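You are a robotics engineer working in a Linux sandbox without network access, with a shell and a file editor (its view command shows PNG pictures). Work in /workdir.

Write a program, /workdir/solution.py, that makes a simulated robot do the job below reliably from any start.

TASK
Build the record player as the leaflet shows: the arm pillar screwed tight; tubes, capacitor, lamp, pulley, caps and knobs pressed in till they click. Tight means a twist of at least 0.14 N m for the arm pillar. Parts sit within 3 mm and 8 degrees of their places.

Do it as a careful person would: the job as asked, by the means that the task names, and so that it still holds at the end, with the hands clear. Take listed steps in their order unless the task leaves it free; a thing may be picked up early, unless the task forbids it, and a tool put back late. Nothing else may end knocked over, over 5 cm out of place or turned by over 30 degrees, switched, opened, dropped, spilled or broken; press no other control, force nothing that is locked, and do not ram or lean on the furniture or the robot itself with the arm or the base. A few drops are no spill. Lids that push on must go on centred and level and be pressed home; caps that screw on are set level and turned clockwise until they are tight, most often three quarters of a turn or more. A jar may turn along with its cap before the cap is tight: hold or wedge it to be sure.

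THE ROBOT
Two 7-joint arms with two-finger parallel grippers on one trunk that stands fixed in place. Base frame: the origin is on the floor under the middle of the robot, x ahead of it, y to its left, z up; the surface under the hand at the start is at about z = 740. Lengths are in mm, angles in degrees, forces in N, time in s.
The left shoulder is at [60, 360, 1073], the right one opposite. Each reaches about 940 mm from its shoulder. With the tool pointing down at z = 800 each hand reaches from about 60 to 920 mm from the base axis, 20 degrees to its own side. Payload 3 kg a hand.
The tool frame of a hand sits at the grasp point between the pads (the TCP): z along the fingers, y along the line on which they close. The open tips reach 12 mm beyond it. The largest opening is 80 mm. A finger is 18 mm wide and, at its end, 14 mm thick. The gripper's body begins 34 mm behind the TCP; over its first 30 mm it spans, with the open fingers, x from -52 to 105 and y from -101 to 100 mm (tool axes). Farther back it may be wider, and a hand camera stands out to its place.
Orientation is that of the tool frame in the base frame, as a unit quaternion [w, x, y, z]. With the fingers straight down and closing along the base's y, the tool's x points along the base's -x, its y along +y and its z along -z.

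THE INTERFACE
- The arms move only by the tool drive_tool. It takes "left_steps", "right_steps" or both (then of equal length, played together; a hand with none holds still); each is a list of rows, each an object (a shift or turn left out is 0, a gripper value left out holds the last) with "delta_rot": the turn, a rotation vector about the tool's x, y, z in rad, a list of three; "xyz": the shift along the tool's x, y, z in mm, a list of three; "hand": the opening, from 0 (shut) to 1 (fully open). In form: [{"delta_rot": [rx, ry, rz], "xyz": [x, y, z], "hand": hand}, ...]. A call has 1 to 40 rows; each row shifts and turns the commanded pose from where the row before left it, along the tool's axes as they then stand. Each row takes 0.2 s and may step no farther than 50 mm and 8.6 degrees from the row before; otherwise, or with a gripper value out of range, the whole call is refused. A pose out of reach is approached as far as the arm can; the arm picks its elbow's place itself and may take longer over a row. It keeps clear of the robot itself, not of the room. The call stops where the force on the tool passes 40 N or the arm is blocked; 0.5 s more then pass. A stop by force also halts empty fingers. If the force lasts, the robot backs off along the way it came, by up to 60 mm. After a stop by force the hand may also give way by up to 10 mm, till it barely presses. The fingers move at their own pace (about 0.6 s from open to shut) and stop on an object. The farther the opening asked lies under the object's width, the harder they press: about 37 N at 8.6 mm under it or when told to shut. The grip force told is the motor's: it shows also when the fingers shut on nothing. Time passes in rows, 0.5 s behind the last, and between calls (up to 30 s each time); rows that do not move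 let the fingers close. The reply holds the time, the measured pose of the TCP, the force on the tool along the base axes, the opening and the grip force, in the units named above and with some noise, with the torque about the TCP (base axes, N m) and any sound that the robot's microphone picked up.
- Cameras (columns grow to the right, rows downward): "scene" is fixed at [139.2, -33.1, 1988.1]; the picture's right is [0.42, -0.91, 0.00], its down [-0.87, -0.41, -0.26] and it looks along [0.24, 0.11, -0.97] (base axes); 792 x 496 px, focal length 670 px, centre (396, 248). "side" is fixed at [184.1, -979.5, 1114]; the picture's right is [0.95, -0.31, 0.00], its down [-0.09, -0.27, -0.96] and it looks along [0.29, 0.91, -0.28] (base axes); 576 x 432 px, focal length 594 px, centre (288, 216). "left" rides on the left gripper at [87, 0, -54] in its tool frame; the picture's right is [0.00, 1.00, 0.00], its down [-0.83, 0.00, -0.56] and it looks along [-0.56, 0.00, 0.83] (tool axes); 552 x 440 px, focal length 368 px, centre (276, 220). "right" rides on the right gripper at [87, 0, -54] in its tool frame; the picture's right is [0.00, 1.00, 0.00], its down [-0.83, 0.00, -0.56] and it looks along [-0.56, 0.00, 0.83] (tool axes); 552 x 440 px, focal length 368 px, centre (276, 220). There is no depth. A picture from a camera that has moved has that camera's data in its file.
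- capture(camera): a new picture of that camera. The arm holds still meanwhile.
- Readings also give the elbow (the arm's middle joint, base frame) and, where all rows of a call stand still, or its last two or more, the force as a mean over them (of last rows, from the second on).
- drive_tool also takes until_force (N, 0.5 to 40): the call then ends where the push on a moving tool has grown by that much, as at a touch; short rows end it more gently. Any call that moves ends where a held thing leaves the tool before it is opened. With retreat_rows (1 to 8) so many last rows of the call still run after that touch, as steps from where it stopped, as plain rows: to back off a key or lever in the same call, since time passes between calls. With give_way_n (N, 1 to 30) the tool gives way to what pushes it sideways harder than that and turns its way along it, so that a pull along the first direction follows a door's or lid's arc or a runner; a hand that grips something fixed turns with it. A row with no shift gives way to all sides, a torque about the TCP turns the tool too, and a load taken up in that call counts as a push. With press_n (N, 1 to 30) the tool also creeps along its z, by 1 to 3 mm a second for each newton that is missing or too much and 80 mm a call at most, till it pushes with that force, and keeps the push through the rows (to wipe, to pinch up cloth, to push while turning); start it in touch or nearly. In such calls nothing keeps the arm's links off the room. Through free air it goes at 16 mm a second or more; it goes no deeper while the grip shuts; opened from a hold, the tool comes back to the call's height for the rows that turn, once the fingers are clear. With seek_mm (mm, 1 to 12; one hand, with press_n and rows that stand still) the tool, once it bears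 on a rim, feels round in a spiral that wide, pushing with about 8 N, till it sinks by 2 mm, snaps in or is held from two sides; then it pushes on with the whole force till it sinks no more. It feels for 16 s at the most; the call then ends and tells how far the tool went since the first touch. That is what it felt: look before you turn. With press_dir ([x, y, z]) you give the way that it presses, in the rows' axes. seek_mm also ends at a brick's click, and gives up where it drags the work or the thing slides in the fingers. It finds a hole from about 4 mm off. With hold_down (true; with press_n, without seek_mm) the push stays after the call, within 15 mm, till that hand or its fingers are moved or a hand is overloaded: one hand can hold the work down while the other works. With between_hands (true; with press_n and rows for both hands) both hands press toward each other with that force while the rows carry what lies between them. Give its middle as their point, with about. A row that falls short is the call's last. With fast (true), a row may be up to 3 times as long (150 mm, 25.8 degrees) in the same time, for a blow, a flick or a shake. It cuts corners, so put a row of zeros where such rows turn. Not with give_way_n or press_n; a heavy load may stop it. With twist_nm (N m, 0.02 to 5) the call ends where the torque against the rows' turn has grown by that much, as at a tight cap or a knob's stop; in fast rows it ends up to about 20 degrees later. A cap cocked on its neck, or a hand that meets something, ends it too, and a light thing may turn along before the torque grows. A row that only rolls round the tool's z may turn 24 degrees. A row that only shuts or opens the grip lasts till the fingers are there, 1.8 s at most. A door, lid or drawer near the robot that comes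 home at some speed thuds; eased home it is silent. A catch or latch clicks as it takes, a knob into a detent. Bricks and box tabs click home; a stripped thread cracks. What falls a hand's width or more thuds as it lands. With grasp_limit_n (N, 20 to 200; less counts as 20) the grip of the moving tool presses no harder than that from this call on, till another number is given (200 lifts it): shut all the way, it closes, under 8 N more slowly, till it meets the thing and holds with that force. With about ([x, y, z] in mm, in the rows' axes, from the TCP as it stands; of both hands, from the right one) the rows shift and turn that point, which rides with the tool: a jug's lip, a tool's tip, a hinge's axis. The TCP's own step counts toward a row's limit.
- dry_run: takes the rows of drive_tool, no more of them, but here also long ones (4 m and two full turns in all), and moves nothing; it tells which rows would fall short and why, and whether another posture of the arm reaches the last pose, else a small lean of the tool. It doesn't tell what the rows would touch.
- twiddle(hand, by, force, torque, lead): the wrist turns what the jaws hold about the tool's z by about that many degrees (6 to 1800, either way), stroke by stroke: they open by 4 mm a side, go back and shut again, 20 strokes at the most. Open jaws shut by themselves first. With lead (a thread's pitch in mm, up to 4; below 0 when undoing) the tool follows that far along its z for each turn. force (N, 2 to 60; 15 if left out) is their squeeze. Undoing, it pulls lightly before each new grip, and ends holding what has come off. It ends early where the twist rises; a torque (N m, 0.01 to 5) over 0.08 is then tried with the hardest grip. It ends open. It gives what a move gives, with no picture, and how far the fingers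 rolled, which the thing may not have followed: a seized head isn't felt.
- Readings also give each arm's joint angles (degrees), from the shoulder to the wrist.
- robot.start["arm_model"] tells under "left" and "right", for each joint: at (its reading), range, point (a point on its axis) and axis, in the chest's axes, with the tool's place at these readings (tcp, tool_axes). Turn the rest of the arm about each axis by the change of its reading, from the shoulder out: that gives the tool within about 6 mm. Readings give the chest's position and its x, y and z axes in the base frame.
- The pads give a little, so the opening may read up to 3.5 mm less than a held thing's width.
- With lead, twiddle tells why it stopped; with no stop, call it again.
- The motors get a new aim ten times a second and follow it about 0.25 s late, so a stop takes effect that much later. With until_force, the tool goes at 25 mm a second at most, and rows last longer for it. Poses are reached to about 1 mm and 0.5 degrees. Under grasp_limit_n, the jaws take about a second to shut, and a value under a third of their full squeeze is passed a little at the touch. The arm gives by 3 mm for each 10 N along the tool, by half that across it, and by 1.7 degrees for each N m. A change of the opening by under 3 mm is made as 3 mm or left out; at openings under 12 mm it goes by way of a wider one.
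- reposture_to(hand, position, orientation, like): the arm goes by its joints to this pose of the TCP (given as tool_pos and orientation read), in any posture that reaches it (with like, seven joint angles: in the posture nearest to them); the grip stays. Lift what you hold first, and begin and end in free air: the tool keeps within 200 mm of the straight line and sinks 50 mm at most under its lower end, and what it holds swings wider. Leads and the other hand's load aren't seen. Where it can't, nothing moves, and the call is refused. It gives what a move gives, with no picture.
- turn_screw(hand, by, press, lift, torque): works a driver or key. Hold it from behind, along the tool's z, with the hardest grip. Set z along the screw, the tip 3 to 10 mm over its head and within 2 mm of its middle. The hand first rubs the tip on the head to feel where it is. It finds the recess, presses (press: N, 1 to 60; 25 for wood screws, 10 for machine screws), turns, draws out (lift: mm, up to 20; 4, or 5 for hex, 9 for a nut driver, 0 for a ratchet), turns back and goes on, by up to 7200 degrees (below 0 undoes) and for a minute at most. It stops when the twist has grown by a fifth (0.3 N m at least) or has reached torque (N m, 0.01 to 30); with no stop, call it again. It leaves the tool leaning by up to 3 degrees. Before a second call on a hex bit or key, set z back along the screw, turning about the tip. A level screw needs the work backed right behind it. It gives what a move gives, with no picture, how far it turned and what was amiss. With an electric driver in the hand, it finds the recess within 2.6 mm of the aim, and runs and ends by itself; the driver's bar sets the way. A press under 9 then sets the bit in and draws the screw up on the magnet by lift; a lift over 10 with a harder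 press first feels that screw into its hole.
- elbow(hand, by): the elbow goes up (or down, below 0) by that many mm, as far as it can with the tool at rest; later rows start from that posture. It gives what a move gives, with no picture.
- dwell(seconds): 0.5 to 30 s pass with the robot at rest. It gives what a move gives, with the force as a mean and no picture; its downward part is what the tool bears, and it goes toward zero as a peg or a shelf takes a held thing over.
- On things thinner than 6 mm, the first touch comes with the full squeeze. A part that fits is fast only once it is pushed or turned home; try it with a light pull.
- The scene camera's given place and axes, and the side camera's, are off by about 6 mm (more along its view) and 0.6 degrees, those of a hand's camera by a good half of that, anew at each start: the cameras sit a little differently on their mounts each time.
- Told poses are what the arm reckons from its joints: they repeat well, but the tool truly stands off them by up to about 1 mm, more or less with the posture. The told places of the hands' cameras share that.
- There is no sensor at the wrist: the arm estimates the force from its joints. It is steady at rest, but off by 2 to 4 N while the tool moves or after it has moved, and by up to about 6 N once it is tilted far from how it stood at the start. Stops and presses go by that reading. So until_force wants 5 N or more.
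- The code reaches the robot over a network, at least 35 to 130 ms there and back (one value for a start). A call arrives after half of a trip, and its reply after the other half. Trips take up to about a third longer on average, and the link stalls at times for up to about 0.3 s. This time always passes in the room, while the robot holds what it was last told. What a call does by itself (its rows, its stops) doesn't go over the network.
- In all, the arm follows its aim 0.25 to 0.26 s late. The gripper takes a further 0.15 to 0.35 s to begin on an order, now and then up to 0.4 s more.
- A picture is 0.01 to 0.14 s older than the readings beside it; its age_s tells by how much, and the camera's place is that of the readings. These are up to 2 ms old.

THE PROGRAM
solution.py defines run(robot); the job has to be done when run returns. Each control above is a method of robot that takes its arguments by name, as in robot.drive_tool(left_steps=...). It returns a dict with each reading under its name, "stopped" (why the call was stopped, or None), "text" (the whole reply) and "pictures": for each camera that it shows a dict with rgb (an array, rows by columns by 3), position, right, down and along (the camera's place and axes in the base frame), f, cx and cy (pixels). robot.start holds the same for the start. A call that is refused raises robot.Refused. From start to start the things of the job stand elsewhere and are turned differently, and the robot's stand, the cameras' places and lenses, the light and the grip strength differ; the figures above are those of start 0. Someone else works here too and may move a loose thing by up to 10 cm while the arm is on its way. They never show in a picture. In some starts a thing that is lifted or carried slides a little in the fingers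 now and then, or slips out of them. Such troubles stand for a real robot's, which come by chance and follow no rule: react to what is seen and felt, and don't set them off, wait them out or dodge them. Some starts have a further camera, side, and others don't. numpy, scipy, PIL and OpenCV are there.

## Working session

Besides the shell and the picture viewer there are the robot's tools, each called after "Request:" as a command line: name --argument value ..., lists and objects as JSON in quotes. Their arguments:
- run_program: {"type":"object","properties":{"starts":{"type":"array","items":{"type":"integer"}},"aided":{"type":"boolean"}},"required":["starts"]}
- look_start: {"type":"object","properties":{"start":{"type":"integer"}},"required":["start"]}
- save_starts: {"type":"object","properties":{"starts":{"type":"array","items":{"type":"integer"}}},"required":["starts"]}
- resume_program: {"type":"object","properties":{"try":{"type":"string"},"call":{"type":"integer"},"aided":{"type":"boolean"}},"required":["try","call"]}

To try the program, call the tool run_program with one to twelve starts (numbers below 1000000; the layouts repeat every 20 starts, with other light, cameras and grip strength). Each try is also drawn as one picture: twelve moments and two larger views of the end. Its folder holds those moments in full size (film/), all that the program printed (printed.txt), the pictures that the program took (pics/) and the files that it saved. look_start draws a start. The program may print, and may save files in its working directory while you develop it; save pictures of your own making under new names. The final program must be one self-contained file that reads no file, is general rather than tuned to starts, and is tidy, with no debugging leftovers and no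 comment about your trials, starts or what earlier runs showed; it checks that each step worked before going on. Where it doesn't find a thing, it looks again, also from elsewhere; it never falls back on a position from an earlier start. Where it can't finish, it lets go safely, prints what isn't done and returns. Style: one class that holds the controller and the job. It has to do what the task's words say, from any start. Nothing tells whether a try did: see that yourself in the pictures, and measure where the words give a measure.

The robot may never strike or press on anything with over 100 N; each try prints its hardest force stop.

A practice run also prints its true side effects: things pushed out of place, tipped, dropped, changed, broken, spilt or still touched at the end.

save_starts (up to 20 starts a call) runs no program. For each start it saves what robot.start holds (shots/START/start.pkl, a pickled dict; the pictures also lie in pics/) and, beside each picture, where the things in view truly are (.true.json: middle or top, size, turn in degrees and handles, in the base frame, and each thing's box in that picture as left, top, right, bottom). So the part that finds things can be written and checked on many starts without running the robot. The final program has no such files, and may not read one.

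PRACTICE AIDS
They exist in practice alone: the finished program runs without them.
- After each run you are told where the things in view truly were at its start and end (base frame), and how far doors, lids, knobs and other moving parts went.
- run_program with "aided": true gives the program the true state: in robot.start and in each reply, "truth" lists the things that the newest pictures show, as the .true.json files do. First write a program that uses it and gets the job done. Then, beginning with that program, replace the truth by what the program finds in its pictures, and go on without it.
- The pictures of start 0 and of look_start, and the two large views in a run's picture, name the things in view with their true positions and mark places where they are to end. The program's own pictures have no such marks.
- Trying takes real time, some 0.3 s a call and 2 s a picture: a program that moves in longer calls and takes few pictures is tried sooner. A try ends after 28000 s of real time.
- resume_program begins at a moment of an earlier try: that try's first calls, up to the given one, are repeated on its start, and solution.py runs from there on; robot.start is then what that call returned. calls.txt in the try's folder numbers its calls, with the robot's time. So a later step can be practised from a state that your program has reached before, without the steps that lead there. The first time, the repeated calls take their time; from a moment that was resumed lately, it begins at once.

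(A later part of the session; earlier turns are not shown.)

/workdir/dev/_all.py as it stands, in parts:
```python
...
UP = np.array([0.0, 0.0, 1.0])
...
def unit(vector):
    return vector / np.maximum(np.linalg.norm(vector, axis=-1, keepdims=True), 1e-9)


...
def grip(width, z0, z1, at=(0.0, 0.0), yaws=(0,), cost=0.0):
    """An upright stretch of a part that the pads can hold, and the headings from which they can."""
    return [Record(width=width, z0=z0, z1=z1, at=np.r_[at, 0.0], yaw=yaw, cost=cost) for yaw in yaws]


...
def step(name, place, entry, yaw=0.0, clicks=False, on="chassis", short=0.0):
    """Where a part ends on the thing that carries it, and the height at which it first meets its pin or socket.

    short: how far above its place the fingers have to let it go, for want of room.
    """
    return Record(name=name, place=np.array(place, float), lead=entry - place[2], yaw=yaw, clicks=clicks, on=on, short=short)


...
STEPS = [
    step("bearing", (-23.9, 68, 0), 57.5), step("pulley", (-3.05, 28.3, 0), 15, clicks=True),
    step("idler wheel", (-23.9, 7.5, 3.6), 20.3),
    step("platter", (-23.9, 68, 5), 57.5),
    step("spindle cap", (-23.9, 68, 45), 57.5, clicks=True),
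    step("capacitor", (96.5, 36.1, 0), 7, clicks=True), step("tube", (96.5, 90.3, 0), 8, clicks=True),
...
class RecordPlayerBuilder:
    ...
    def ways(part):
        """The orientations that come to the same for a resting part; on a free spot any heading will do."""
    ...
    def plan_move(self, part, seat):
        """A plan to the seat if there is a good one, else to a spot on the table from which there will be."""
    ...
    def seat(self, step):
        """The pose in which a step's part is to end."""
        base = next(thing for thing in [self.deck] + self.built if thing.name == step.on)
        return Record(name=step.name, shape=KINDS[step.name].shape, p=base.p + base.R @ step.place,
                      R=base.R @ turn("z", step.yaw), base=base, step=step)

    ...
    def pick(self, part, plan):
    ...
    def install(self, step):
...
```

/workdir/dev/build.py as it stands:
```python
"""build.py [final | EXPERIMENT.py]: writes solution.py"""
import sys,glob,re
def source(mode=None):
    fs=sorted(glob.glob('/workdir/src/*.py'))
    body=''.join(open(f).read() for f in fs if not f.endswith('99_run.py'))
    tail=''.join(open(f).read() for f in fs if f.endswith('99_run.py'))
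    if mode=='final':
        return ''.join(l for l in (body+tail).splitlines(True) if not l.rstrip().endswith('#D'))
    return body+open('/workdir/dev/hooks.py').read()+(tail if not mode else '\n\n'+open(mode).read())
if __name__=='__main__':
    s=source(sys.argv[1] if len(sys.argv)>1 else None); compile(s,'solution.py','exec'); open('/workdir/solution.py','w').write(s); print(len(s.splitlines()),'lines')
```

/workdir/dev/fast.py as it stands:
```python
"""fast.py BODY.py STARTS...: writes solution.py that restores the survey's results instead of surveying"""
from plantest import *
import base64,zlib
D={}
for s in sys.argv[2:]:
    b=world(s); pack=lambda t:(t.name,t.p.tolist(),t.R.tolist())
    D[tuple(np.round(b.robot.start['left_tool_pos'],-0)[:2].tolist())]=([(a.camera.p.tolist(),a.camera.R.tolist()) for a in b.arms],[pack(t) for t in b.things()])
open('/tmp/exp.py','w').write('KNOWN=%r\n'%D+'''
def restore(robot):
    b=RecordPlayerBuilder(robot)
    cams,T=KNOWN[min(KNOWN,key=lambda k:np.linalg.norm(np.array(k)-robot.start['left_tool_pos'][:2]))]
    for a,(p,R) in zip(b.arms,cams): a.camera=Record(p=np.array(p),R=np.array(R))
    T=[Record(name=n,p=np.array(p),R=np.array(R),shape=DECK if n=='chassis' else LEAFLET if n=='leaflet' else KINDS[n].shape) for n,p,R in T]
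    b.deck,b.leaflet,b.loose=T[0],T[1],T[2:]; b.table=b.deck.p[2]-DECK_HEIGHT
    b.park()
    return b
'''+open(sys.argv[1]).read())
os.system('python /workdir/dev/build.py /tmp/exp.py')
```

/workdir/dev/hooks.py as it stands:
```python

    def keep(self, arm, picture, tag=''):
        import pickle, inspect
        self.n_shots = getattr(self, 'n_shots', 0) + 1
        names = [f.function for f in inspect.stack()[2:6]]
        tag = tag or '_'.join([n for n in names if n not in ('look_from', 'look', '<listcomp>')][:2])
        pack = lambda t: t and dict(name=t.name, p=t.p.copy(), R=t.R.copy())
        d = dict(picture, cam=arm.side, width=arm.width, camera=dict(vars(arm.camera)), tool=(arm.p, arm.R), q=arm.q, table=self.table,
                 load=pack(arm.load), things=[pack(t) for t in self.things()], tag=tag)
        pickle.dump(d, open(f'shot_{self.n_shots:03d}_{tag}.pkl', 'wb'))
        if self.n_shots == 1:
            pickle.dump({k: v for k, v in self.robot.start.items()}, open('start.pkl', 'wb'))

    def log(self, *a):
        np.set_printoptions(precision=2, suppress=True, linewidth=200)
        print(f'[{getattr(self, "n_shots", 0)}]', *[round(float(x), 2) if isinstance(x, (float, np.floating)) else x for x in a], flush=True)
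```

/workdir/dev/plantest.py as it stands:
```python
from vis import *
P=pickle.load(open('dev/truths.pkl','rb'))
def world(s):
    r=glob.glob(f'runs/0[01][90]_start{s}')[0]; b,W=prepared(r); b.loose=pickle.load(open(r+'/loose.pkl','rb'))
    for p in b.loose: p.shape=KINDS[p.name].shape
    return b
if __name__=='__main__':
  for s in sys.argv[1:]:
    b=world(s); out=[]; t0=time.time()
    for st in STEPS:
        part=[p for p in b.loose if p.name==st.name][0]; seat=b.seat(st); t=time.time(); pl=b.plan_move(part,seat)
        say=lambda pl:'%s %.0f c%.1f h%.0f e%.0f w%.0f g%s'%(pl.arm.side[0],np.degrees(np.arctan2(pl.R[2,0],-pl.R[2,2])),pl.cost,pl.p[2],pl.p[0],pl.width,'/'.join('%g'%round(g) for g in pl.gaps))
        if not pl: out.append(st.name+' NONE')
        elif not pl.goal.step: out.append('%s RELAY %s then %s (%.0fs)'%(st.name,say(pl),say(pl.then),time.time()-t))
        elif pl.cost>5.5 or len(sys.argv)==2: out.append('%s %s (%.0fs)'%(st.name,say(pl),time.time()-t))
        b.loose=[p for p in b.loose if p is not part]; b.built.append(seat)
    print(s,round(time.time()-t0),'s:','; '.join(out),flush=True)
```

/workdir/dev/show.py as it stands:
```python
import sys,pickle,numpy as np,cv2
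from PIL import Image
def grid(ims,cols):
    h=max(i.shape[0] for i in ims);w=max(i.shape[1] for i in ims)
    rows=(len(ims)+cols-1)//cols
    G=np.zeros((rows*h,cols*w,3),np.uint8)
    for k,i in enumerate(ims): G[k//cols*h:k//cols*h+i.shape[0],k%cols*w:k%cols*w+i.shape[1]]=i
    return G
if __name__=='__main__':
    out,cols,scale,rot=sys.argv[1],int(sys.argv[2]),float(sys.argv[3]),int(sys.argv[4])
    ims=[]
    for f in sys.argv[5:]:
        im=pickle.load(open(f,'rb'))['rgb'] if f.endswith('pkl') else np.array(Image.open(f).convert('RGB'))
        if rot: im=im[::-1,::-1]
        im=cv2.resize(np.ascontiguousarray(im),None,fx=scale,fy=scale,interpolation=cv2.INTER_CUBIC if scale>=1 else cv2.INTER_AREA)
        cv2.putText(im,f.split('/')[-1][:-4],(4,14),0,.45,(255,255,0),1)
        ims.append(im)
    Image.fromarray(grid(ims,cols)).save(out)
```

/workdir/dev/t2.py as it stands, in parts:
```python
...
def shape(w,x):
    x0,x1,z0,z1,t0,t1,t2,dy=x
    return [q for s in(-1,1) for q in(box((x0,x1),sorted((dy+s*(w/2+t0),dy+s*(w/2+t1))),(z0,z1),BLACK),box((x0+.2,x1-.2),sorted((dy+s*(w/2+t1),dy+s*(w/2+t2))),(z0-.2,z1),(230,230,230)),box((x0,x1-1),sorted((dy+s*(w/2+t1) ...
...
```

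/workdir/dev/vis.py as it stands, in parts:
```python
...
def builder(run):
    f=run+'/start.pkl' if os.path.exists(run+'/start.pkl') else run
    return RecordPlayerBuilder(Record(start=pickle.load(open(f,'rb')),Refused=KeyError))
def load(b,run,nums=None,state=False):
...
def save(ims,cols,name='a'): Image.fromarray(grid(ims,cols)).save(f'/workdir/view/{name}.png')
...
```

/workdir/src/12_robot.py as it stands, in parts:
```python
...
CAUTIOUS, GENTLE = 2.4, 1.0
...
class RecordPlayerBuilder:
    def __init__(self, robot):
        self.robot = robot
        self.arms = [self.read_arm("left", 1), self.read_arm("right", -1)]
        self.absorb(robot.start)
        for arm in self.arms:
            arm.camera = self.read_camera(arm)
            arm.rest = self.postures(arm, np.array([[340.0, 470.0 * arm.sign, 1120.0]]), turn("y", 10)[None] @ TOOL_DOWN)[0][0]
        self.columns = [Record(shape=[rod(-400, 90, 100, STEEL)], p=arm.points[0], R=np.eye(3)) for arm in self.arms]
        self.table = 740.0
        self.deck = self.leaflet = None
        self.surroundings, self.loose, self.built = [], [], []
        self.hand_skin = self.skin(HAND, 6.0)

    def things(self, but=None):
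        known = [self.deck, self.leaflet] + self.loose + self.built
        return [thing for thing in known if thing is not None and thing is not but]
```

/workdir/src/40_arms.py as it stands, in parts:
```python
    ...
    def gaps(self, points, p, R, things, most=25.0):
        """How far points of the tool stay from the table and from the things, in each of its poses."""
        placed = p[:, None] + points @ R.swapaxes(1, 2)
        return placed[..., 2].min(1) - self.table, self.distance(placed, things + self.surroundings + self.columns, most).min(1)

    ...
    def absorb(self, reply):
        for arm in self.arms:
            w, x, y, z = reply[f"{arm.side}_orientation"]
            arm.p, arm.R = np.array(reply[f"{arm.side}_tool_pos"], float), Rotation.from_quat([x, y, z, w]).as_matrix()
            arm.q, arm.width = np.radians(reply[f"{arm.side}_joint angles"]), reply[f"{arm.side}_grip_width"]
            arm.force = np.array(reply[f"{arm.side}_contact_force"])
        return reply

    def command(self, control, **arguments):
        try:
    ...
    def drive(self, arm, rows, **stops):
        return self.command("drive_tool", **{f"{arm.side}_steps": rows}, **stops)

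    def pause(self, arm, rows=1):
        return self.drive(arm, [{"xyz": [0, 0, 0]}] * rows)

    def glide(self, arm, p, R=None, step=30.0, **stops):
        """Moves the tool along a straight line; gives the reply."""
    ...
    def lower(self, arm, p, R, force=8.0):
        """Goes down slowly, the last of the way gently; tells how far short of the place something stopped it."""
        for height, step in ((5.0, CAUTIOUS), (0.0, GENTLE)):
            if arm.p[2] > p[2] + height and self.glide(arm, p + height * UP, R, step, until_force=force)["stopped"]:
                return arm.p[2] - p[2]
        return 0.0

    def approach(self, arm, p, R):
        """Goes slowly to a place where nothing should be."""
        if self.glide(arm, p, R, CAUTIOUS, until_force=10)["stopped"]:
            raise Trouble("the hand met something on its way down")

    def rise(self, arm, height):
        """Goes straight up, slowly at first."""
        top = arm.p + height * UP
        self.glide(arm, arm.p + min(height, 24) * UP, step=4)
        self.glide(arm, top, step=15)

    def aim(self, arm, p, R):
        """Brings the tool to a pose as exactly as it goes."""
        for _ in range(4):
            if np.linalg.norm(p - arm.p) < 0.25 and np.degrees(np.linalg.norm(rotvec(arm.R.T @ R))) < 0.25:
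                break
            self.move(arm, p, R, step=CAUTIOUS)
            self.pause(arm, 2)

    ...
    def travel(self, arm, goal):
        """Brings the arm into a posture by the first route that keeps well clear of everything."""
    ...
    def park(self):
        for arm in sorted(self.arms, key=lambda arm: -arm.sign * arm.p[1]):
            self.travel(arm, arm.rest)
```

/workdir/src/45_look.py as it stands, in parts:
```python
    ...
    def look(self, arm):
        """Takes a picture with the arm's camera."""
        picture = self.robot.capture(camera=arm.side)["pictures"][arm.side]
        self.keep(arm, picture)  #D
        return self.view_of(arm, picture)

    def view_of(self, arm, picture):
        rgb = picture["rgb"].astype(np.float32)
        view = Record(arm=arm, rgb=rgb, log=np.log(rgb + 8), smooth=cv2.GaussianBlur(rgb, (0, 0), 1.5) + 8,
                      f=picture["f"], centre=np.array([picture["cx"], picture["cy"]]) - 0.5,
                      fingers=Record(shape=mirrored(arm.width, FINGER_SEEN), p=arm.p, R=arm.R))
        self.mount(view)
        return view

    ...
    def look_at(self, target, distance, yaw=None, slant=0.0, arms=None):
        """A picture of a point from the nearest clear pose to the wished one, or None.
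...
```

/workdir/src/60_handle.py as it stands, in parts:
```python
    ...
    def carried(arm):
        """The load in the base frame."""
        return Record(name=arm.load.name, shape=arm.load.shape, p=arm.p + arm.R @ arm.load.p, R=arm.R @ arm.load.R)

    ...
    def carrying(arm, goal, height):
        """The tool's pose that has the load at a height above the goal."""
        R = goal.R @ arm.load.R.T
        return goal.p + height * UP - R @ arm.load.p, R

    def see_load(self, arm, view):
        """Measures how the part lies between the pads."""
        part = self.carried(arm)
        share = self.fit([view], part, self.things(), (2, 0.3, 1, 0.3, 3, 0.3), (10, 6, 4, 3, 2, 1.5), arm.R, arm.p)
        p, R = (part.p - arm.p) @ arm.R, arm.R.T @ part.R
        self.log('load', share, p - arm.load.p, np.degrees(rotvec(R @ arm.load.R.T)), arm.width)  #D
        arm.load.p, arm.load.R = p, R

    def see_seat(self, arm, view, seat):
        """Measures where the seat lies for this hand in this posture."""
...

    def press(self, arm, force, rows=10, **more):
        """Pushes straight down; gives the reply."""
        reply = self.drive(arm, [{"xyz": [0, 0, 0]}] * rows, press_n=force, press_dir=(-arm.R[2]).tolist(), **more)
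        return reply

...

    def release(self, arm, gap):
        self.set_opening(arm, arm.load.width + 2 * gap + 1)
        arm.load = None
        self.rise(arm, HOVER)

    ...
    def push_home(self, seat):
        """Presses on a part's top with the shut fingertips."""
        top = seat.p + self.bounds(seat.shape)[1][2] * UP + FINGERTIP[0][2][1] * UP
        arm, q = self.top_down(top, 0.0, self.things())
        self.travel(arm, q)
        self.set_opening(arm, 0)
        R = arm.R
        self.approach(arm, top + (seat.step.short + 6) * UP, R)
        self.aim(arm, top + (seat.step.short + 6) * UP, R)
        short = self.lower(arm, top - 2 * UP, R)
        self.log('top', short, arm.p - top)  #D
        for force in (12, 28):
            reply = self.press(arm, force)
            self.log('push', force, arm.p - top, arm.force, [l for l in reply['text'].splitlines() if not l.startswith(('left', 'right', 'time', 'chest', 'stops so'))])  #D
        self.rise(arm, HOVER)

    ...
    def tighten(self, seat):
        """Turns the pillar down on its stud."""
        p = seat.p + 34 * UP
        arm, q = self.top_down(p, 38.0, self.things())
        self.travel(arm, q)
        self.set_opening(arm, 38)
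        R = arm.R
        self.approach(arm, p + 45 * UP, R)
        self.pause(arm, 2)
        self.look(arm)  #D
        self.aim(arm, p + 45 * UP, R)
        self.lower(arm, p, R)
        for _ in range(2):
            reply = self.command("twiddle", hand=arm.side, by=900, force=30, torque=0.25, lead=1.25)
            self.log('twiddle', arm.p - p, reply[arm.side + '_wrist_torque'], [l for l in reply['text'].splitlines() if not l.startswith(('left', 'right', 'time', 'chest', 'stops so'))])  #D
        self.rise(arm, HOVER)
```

```bash
cd /workdir; cat > dev/t.py <<'E'
from vis import *
r='/workdir/runs/014_start10'
fs=sorted(glob.glob(r+'/film/*.png')); print(fs)
ims=[np.array(Image.open(f).convert('RGB')) for f in fs[:6]]
print(ims[0].shape)
b=builder(r)
for n in (1,2,3):
    w=load(b,r,[n],True)[0]
    ims.append(cv2.resize(w.rgb.astype('u1'),ims[0].shape[1::-1]))
save(ims,3)
E
python dev/t.py; head -20 runs/014_start10/calls.txt
```

```text
['/workdir/runs/014_start10/film/00_0s.png', '/workdir/runs/014_start10/film/01_18s.png', '/workdir/runs/014_start10/film/02_23s.png', '/workdir/runs/014_start10/film/03_35s.png', '/workdir/runs/014_start10/film/04_46s.png', '/workdir/runs/014_start10/film/05_57s.png', '/workdir/runs/014_start10/film/06_62s.png', '/workdir/runs/014_start10/film/07_73s.png', '/workdir/runs/014_start10/film/08_84s.png', '/workdir/runs/014_start10/film/09_97s.png', '/workdir/runs/014_start10/film/10_102s.png', '/workdir/runs/014_start10/film/11_110s.png']
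(400, 640, 3)
1 2.2 s reposture_to
2 4.1 s reposture_to
3 12.3 s reposture_to
4 15.1 s reposture_to
5 16.6 s drive_tool
6 17.6 s drive_tool
7 17.6 s capture
8 23.1 s drive_tool
9 24.0 s drive_tool
10 24.1 s capture
11 25.7 s drive_tool
12 26.4 s drive_tool
13 27.4 s drive_tool
14 28.1 s drive_tool
15 29.1 s drive_tool
16 29.8 s drive_tool
17 30.8 s drive_tool
18 31.5 s drive_tool
19 32.5 s drive_tool
20 35.2 s drive_tool
```

View /workdir/view/a.png

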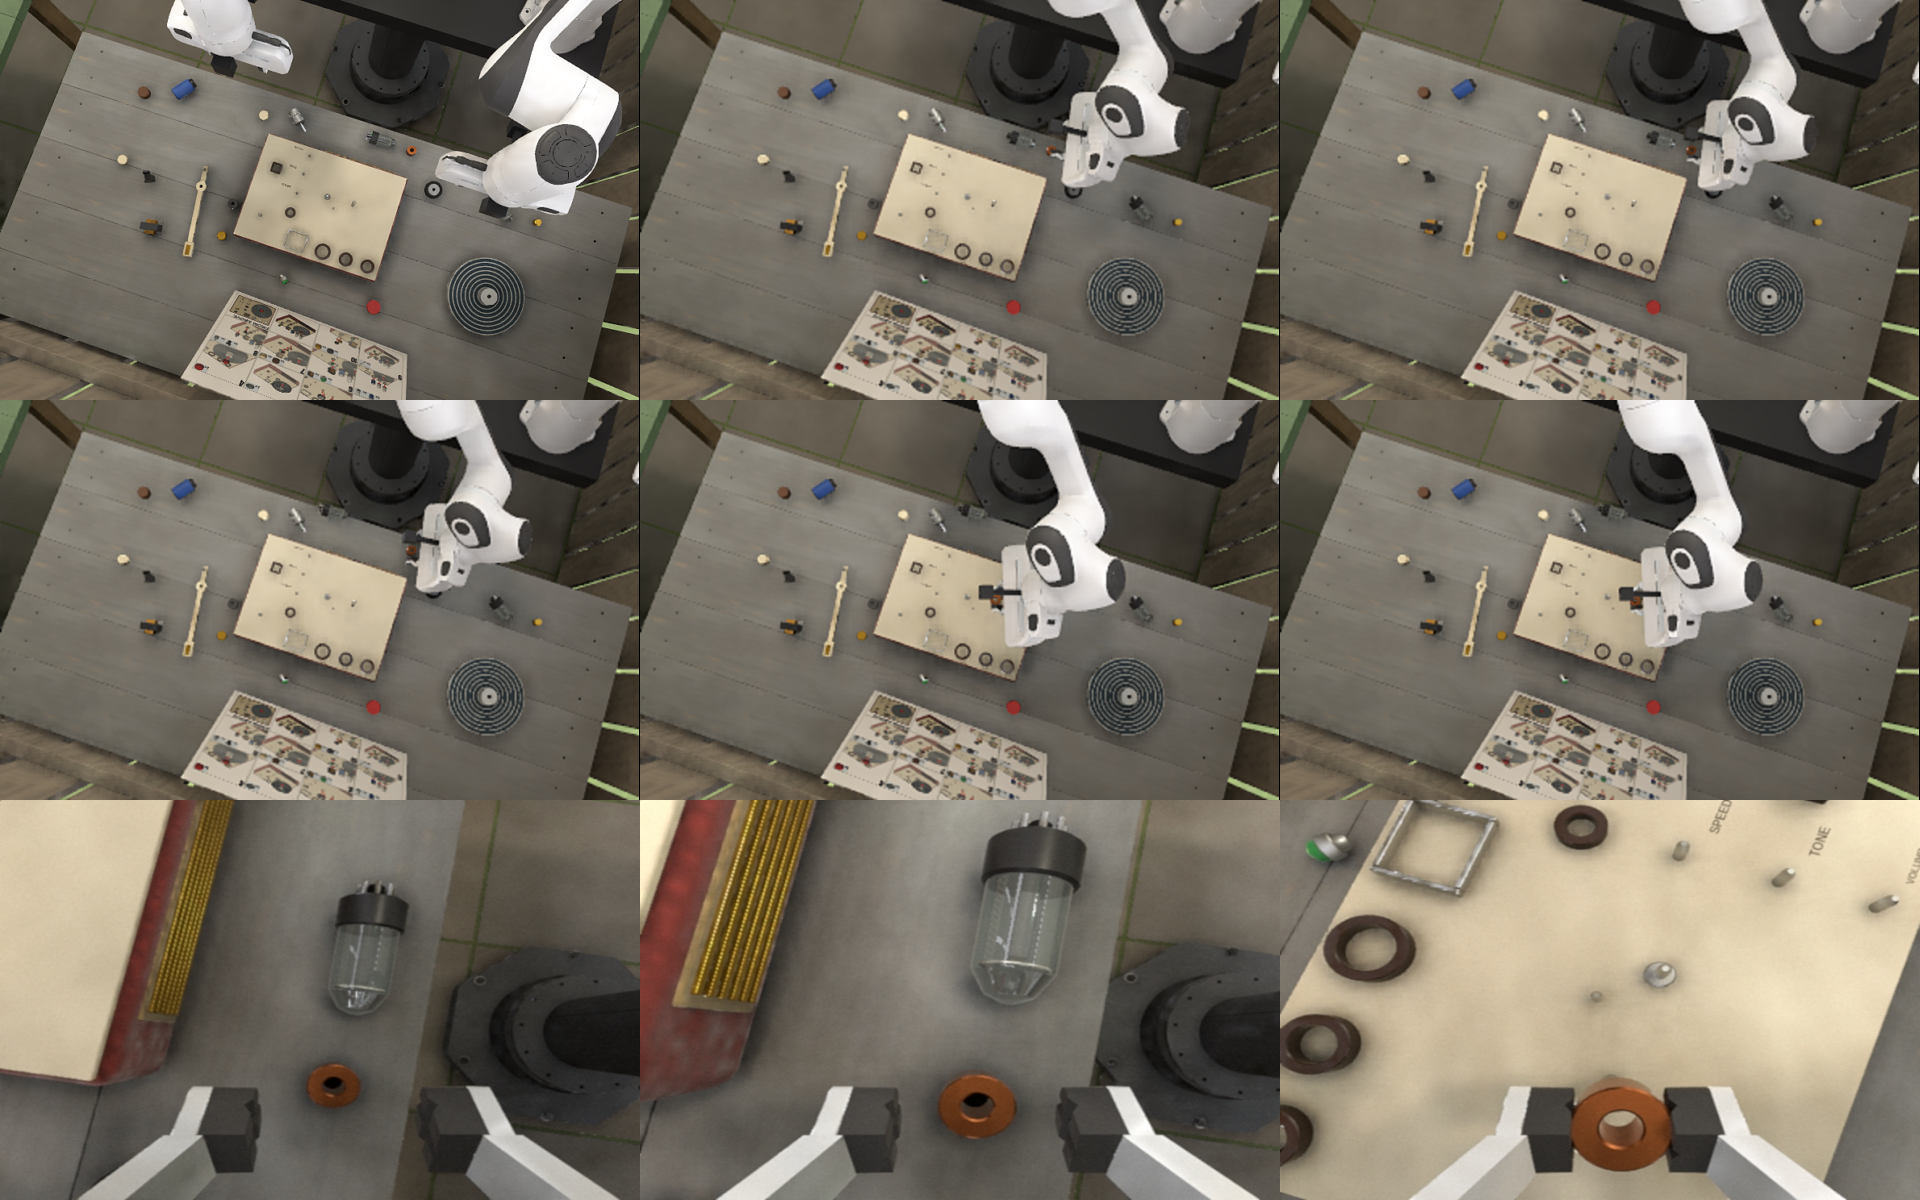

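```bash
cd /workdir; cat >> dev/hooks.py <<'E'

    def watch(self, tag=''):
        """dev: prints what truly moved since the last look"""
        reply = self.robot.capture(camera='scene')
        now = {}
        for t in reply.get('truth') or []:
            now.setdefault(t['name'], []).append(np.array(t.get('middle', t.get('top')), float))
        old = self.__dict__.setdefault('_truth', {})
        for n, ps in now.items():
            for p in ps:
                if n in old and min(np.linalg.norm(p - q) for q in old[n]) > 1.5:
                    self.log('   TRUTH', tag, n, p, 'was', [q.tolist() for q in old[n]])
            old[n] = ps if len(ps) >= len(old.get(n, [])) else old[n] + ps
E
cat > dev/e9.py <<'E'
def run(robot):
    b=restore(robot)
    print(robot.start['truth'][0] if isinstance(robot.start['truth'],list) else robot.start['truth'])
    cmd=b.command
    def command(c,**a):
        r=cmd(c,**a); b.log(c,r['time'],b.arms[0].p,b.arms[0].width,b.arms[0].force,[l for l in r['text'].splitlines() if l.startswith('heard')]); b.watch(); return r
    b.command=command
    st=STEPS[0]; seat=b.seat(st); part=[p for p in b.loose if p.name==st.name][0]
    plan=b.plan_move(part,seat); arm=plan.arm
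    b.pick(part,plan)
E
python dev/fast.py dev/e9.py 10
```

```text
1493 lines
```

Request:
run_program --starts '[10]' --aided true

```text
start 10: the program ran to its end; ended at 35 s after 30 calls; force stops 0; side effects: rp bearing is still touched; picture: runs/015_start10/film.png
truly, at the start (base frame, mm): idler wheel middle [549.0, 189.0, 745.0], turned -90.0 degrees; platter bearing middle [477.0, 111.0, 750.0], turned -156.0 degrees; platter middle [748.0, 372.0, 760.0], turned -74.0 degrees; output transformer middle [841.0, -409.0, 760.0], turned -79.0 degrees; arm rest middle [734.0, -454.0, 762.0], turned 31.0 degrees; tone arm middle [773.0, -326.0, 753.0], turned 98.0 degrees; counterweight middle [729.0, -249.0, 747.0], turned 5.0 degrees; motor pulley middle [547.0, 441.0, 749.0], turned -121.0 degrees; spindle cap middle [854.0, 137.0, 748.0], turned -111.0 degrees; amplifier tube middle [475.0, 36.0, 755.0], turned 92.0 degrees; amplifier tube middle [545.0, 352.0, 755.0], turned 57.0 degrees; capacitor middle [503.0, -453.0, 756.0], turned 143.0 degrees; pilot lamp middle [859.0, -80.0, 749.0], turned 49.0 degrees; arm pillar middle [492.0, -165.0, 753.0], turned 51.0 degrees; pivot cap middle [809.0, -249.0, 748.0], turned 175.0 degrees; control knob middle [713.0, -532.0, 749.0], turned -119.0 degrees
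truly, at the end (base frame, mm): idler wheel middle [549.0, 189.0, 745.0], turned -90.0 degrees; platter bearing middle [477.0, 111.0, 835.0], turned -156.0 degrees; platter middle [748.0, 372.0, 760.0], turned -74.0 degrees; output transformer middle [841.0, -409.0, 760.0], turned -79.0 degrees; arm rest middle [734.0, -454.0, 762.0], turned 31.0 degrees; tone arm middle [773.0, -326.0, 753.0], turned 98.0 degrees; counterweight middle [729.0, -249.0, 747.0], turned 5.0 degrees; motor pulley middle [547.0, 441.0, 749.0], turned -121.0 degrees; spindle cap middle [854.0, 137.0, 748.0], turned -111.0 degrees; amplifier tube middle [475.0, 36.0, 755.0], turned 92.0 degrees; amplifier tube middle [545.0, 352.0, 755.0], turned 57.0 degrees; capacitor middle [503.0, -453.0, 756.0], turned 143.0 degrees; pilot lamp middle [859.0, -80.0, 749.0], turned 49.0 degrees; arm pillar middle [492.0, -165.0, 753.0], turned 51.0 degrees; pivot cap middle [809.0, -249.0, 748.0], turned 175.0 degrees; control knob middle [713.0, -532.0, 749.0], turned -119.0 degrees
{'name': 'idler wheel', 'centre': [549.0, 189.0, 745.0], 'size': [41.0, 41.0, 11.0], 'yaw': -90.0, 'tilt': 0, 'foot_top_z': [740.0, 751.0]}
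[0] reposture_to 11.5 [ 339.5  470.4 1119.9] 79.9 [-0.3 -1.8 -0.3] []
[0] reposture_to 13.7 [ 339.7  470.1 1119.8] 79.9 [-0.4 -1.6  0. ] []
[0] drive_tool 15.8 [ 339.9  469.9 1119.8] 79.9 [-0.5 -1.6  0. ] []
[0] drive_tool 16.8 [ 339.9  469.9 1119.8] 79.9 [-0.6 -1.6 -0.1] []
[1] recheck bearing 0.5 [-0.08  0.51  0.  ] -0.0
[1] drive_tool 22.4 [ 339.9  469.9 1119.8] 79.9 [-0.5 -1.5  0.1] []
[1] drive_tool 23.4 [ 339.9  469.9 1119.8] 79.9 [-0.5 -1.5  0. ] []
[2] recheck bearing 0.43 [-0.43  0.23  0.  ] 0.0
[2] drive_tool 24.4 [ 339.9  469.9 1119.8] 79.9 [-0.5 -1.5  0. ] []
[2] drive_tool 27.2 [ 339.9  469.9 1119.8] 79.9 [-0.5 -1.5  0.1] []
[2] drive_tool 28.8 [ 339.9  470.  1119.8] 79.9 [-0.5 -1.5 -0.1] []
[2] drive_tool 29.8 [ 339.9  469.9 1119.8] 79.9 [-0.4 -1.5 -0.1] []
[2] at grasp 0.0 [-0.13 -0.2   0.19]
[2] drive_tool 31.2 [ 339.9  469.9 1119.8] 79.9 [-0.5 -1.5 -0.1] []
[2] grip 20.9 22 27.6 [-1.9  0.1 -0.9]
[2] drive_tool 33.0 [ 340.   469.9 1119.8] 79.9 [-0.4 -1.4 -0.1] []
[2] drive_tool 34.6 [ 339.9  469.9 1119.8] 79.9 [-0.6 -1.6  0. ] []
```

```bash
cd /workdir; cat > solution.py <<'E'
def run(robot):
    r=robot.capture(camera='scene')
    print([ (t['name'],t['centre']) for t in r['truth'] if 'tube' in t['name']], robot.start['right_tool_pos'], robot.start['time'])
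E
```

```text
(no output)
```

Request:
resume_program --try "014_start10" --call 19 --aided true

```text
start 10: the program ran to its end; ended at 33 s after 1 calls; force stops 0; side effects: none; picture: runs/016_start10/film.png
truly, at the start (base frame, mm): idler wheel middle [549.0, 189.0, 745.0], turned -90.0 degrees; platter bearing middle [477.0, 111.0, 750.0], turned -156.0 degrees; platter middle [748.0, 372.0, 760.0], turned -74.0 degrees; output transformer middle [841.0, -409.0, 760.0], turned -79.0 degrees; arm rest middle [734.0, -454.0, 762.0], turned 31.0 degrees; tone arm middle [773.0, -326.0, 753.0], turned 98.0 degrees; counterweight middle [729.0, -249.0, 747.0], turned 5.0 degrees; motor pulley middle [547.0, 441.0, 749.0], turned -121.0 degrees; spindle cap middle [854.0, 137.0, 748.0], turned -111.0 degrees; amplifier tube middle [475.0, 36.0, 755.0], turned 92.0 degrees; amplifier tube middle [545.0, 352.0, 755.0], turned 57.0 degrees; capacitor middle [503.0, -453.0, 756.0], turned 143.0 degrees; pilot lamp middle [859.0, -80.0, 749.0], turned 49.0 degrees; arm pillar middle [492.0, -165.0, 753.0], turned 51.0 degrees; pivot cap middle [809.0, -249.0, 748.0], turned 175.0 degrees; control knob middle [713.0, -532.0, 749.0], turned -119.0 degrees
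truly, at the end (base frame, mm): idler wheel middle [549.0, 189.0, 745.0], turned -90.0 degrees; platter bearing middle [477.0, 111.0, 750.0], turned -156.0 degrees; platter middle [748.0, 372.0, 760.0], turned -74.0 degrees; output transformer middle [841.0, -409.0, 760.0], turned -79.0 degrees; arm rest middle [734.0, -454.0, 762.0], turned 31.0 degrees; tone arm middle [773.0, -326.0, 753.0], turned 98.0 degrees; counterweight middle [729.0, -249.0, 747.0], turned 5.0 degrees; motor pulley middle [547.0, 441.0, 749.0], turned -121.0 degrees; spindle cap middle [854.0, 137.0, 748.0], turned -111.0 degrees; amplifier tube middle [475.0, 36.0, 755.0], turned 92.0 degrees; amplifier tube middle [545.0, 352.0, 755.0], turned 57.0 degrees; capacitor middle [503.0, -453.0, 756.0], turned 143.0 degrees; pilot lamp middle [859.0, -80.0, 749.0], turned 49.0 degrees; arm pillar middle [492.0, -165.0, 753.0], turned 51.0 degrees; pivot cap middle [809.0, -249.0, 748.0], turned 175.0 degrees; control knob middle [713.0, -532.0, 749.0], turned -119.0 degrees
[('amplifier tube', [475.0, 36.0, 755.0]), ('amplifier tube', [545.0, 352.0, 755.0])] [476.2, 113.4, 787.3] 32.5
```

Request:
resume_program --try "014_start10" --call 22 --aided true

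```text
start 10: the program ran to its end; ended at 38 s after 1 calls; force stops 0; side effects: none; picture: runs/017_start10/film.png
truly, at the start (base frame, mm): idler wheel middle [549.0, 189.0, 745.0], turned -90.0 degrees; platter bearing middle [477.0, 111.0, 750.0], turned -156.0 degrees; platter middle [748.0, 372.0, 760.0], turned -74.0 degrees; output transformer middle [841.0, -409.0, 760.0], turned -79.0 degrees; arm rest middle [734.0, -454.0, 762.0], turned 31.0 degrees; tone arm middle [773.0, -326.0, 753.0], turned 98.0 degrees; counterweight middle [729.0, -249.0, 747.0], turned 5.0 degrees; motor pulley middle [547.0, 441.0, 749.0], turned -121.0 degrees; spindle cap middle [854.0, 137.0, 748.0], turned -111.0 degrees; amplifier tube middle [475.0, 36.0, 755.0], turned 92.0 degrees; amplifier tube middle [545.0, 352.0, 755.0], turned 57.0 degrees; capacitor middle [503.0, -453.0, 756.0], turned 143.0 degrees; pilot lamp middle [859.0, -80.0, 749.0], turned 49.0 degrees; arm pillar middle [492.0, -165.0, 753.0], turned 51.0 degrees; pivot cap middle [809.0, -249.0, 748.0], turned 175.0 degrees; control knob middle [713.0, -532.0, 749.0], turned -119.0 degrees
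truly, at the end (base frame, mm): idler wheel middle [549.0, 189.0, 745.0], turned -90.0 degrees; platter bearing middle [477.0, 111.0, 750.0], turned -156.0 degrees; platter middle [748.0, 372.0, 760.0], turned -74.0 degrees; output transformer middle [841.0, -409.0, 760.0], turned -79.0 degrees; arm rest middle [734.0, -454.0, 762.0], turned 31.0 degrees; tone arm middle [773.0, -326.0, 753.0], turned 98.0 degrees; counterweight middle [729.0, -249.0, 747.0], turned 5.0 degrees; motor pulley middle [547.0, 441.0, 749.0], turned -121.0 degrees; spindle cap middle [854.0, 137.0, 748.0], turned -111.0 degrees; amplifier tube middle [445.0, -94.0, 755.0], turned -174.0 degrees; amplifier tube middle [545.0, 352.0, 755.0], turned 57.0 degrees; capacitor middle [503.0, -453.0, 756.0], turned 143.0 degrees; pilot lamp middle [859.0, -80.0, 749.0], turned 49.0 degrees; arm pillar middle [492.0, -165.0, 753.0], turned 51.0 degrees; pivot cap middle [809.0, -249.0, 748.0], turned 175.0 degrees; control knob middle [713.0, -532.0, 749.0], turned -119.0 degrees
[('amplifier tube', [445.0, -94.0, 755.0]), ('amplifier tube', [545.0, 352.0, 755.0])] [475.8, 114.0, 757.7] 37.9
```

```bash
cd /workdir
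python - <<'E'
import re
s=open('src/60_handle.py').read()
a=s.index('    def press(self, arm, force'); b=s.index('    def release(self, arm, gap)')
s=s[:a]+'''    def press(self, arm, force, calm, rows=10, **more):
        """Pushes straight down, yielding to what pushes the tool sideways more than it did in free air."""
        aside = (arm.force - calm) * [1, 1, 0]
        shift = unit(aside) * np.clip(0.15 * (np.linalg.norm(aside) - 3), 0, 1.5)
        steps = [{"xyz": (shift @ arm.R).tolist()}] + [{"xyz": [0, 0, 0]}] * (rows - 1)
        reply = self.drive(arm, steps, press_n=force, press_dir=(-arm.R[2]).tolist(), **more)
        self.note(arm, f'press {force}', reply)  #D

    def bear_down(self, arm, floor, clicks, calm, most=30):
        """Pushes ever harder till the part clicks, or the tool is down at the floor, or it sinks no more."""
        force = 12
        for _ in range(14):
            before = arm.p[2]
            self.press(arm, force, calm)
            sunk = before - arm.p[2]
            if self.clicked() or arm.p[2] < floor - 3 * clicks + 0.8 or force >= most and sunk < 0.3:
                break
            if sunk < 5:
                force = min(force + 6, most)

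    def clicked(self):
        return "snap" in self.heard

    def insert(self, plan, seat):
        arm, step, seat.R = plan.arm, seat.step, plan.ways[1]
        self.travel(arm, plan.hovers[1])
        self.pause(arm, 2)
        self.see_load(arm, self.look(arm))
        self.approach(arm, *self.carrying(arm, seat, step.lead + 10))
        self.pause(arm, 2)
        view = self.look(arm)
        self.see_load(arm, view)
        self.see_seat(arm, view, seat)
        self.aim(arm, *self.carrying(arm, seat, step.lead + 4))
        calm, self.heard = arm.force, ""
        self.focus = seat  #D
        for floor, stride in ((step.lead - 6, GENTLE), (5, CAUTIOUS), (-3, GENTLE)):
            floor = max(floor, step.short or -3)
            if self.carried(arm).p[2] - seat.p[2] > floor + 0.5:
                reply = self.glide(arm, *self.carrying(arm, seat, floor), stride, until_force=8)
                self.note(arm, f'down {floor:.1f} {bool(reply["stopped"])}', reply)  #D
                if reply["stopped"]:
                    break
        if self.carried(arm).p[2] - seat.p[2] > step.lead - 2.5 and not step.short:
            self.press(arm, 12, arm.force, 1, seek_mm=3)
        if not step.short:
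            self.bear_down(arm, self.carrying(arm, seat, 0)[0][2], step.clicks, calm, 12 if step.name == "arm pillar" else 30)
        self.look(arm)  #D
        self.release(arm, plan.gaps[1])
        self.pause(arm, 2)  #D
        self.look(arm)  #D

'''+s[b:]
s=s.replace('''        for force in (12, 28):
            reply = self.press(arm, force)
            self.log('push', force, arm.p - top, arm.force, [l for l in reply['text'].splitlines() if not l.startswith(('left', 'right', 'time', 'chest', 'stops so'))])  #D
''','''        self.bear_down(arm, top[2], seat.step.clicks, calm)
''').replace('''        short = self.lower(arm, top - 2 * UP, R)
''','''        calm, self.heard = arm.force, ""
        self.focus = Record(p=top)  #D
        short = self.lower(arm, top - 2 * UP, R)
''')
s=s.replace('''            self.log('twiddle', arm.p - p, reply[arm.side + '_wrist_torque'], [l for l in reply['text'].splitlines() if not l.startswith(('left', 'right', 'time', 'chest', 'stops so'))])  #D''','''            self.focus = Record(p=p); self.note(arm, 'twiddle', reply)  #D''')
open('src/60_handle.py','w').write(s)
s=open('src/40_arms.py').read()
s=s.replace('''        return reply

    def command(''','''        self.heard += reply.get("heard") or ""
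        return reply

    def command(''')
s=s.replace('''        picture = self.robot.capture(camera=arm.side)["pictures"][arm.side]
        self.keep(arm, picture)  #D
        return self.view_of(arm, picture)''','''        reply = self.robot.capture(camera=arm.side)
        self.keep(arm, reply)  #D
        return self.view_of(arm, reply["pictures"][arm.side])''')
open('src/40_arms.py','w').write(s)
s=open('src/45_look.py').read()
s=s.replace('''        picture = self.robot.capture(camera=arm.side)["pictures"][arm.side]
        self.keep(arm, picture)  #D
        return self.view_of(arm, picture)''','''        reply = self.robot.capture(camera=arm.side)
        self.keep(arm, reply)  #D
        return self.view_of(arm, reply["pictures"][arm.side])''')
open('src/45_look.py','w').write(s)
s=open('src/12_robot.py').read()
s=s.replace('''        self.robot = robot
''','''        self.robot, self.heard = robot, ""
''')
open('src/12_robot.py','w').write(s)
E
grep -n "def look" src/*.py; grep -n "heard" src/40_arms.py
sed -i 's/self.heard += reply.get("heard") or ""/self.heard += "".join(line for line in reply.get("text", "").splitlines() if line.startswith("heard"))/' src/40_arms.py
cat > dev/hooks.py <<'E'

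    def keep(self, arm, reply, tag=''):
        import pickle, inspect
        self.n_shots = getattr(self, 'n_shots', 0) + 1
        names = [f.function for f in inspect.stack()[2:6]]
        tag = tag or '_'.join([n for n in names if n not in ('look_from', 'look', '<listcomp>')][:2])
        pack = lambda t: t and dict(name=t.name, p=t.p.copy(), R=t.R.copy())
        d = dict(reply['pictures'][arm.side], cam=arm.side, width=arm.width, camera=dict(vars(arm.camera)), tool=(arm.p, arm.R), q=arm.q, table=self.table,
                 load=pack(arm.load), things=[pack(t) for t in self.things()], built=len(self.built), tag=tag, truth=reply.get('truth'))
        pickle.dump(d, open(f'shot_{self.n_shots:03d}_{tag}.pkl', 'wb'))
        if self.n_shots == 1:
            pickle.dump({k: v for k, v in self.robot.start.items()}, open('start.pkl', 'wb'))

    def log(self, *a):
        import time
        np.set_printoptions(precision=1, suppress=True, linewidth=200)
        with open('log.txt', 'a') as f:
            print(f'[{getattr(self, "n_shots", 0)}]', *[round(float(x), 2) if isinstance(x, (float, np.floating)) else x for x in a], file=f)

    def note(self, arm, tag, reply):
        lines = [l for l in reply['text'].splitlines() if not l.startswith(('left_', 'right_', 'time', 'chest', 'stops so')) and 'stopped in row' not in l and 'changed by' not in l]
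        at = (self.carried(arm).p if arm.load else arm.p) - self.focus.p
        self.log('   ', tag, at, 'F', arm.force, 'w', arm.width, *lines)
E
cat > dev/e7.py <<'E'
def run(robot):
    import traceback,time
    b=restore(robot)
    for st in STEPS:
        try:
            t=time.process_time(); b.install(st); b.log('cpu',time.process_time()-t)
        except (Trouble,IndexError) as e:
            b.log('TROUBLE',st.name,e); print('TROUBLE',st.name,e)
            for arm in b.arms:
                if arm.p[2]<900: b.rise(arm,60)
            if any(a.load for a in b.arms) or st.name in('tone arm',): break
    if not any(a.load for a in b.arms):
        for yaw in (0,90,-90): b.look_at(b.deck.p+[0,0,20],300,yaw,34)
        b.park()
E
python dev/fast.py dev/e7.py 7 8 15 16
```

```text
src/45_look.py:10:    def look(self, arm):
src/45_look.py:30:    def look_from(self, arm, q):
src/45_look.py:45:    def look_at(self, target, distance, yaw=None, slant=0.0, arms=None):
149:        self.heard += reply.get("heard") or ""
1512 lines
```

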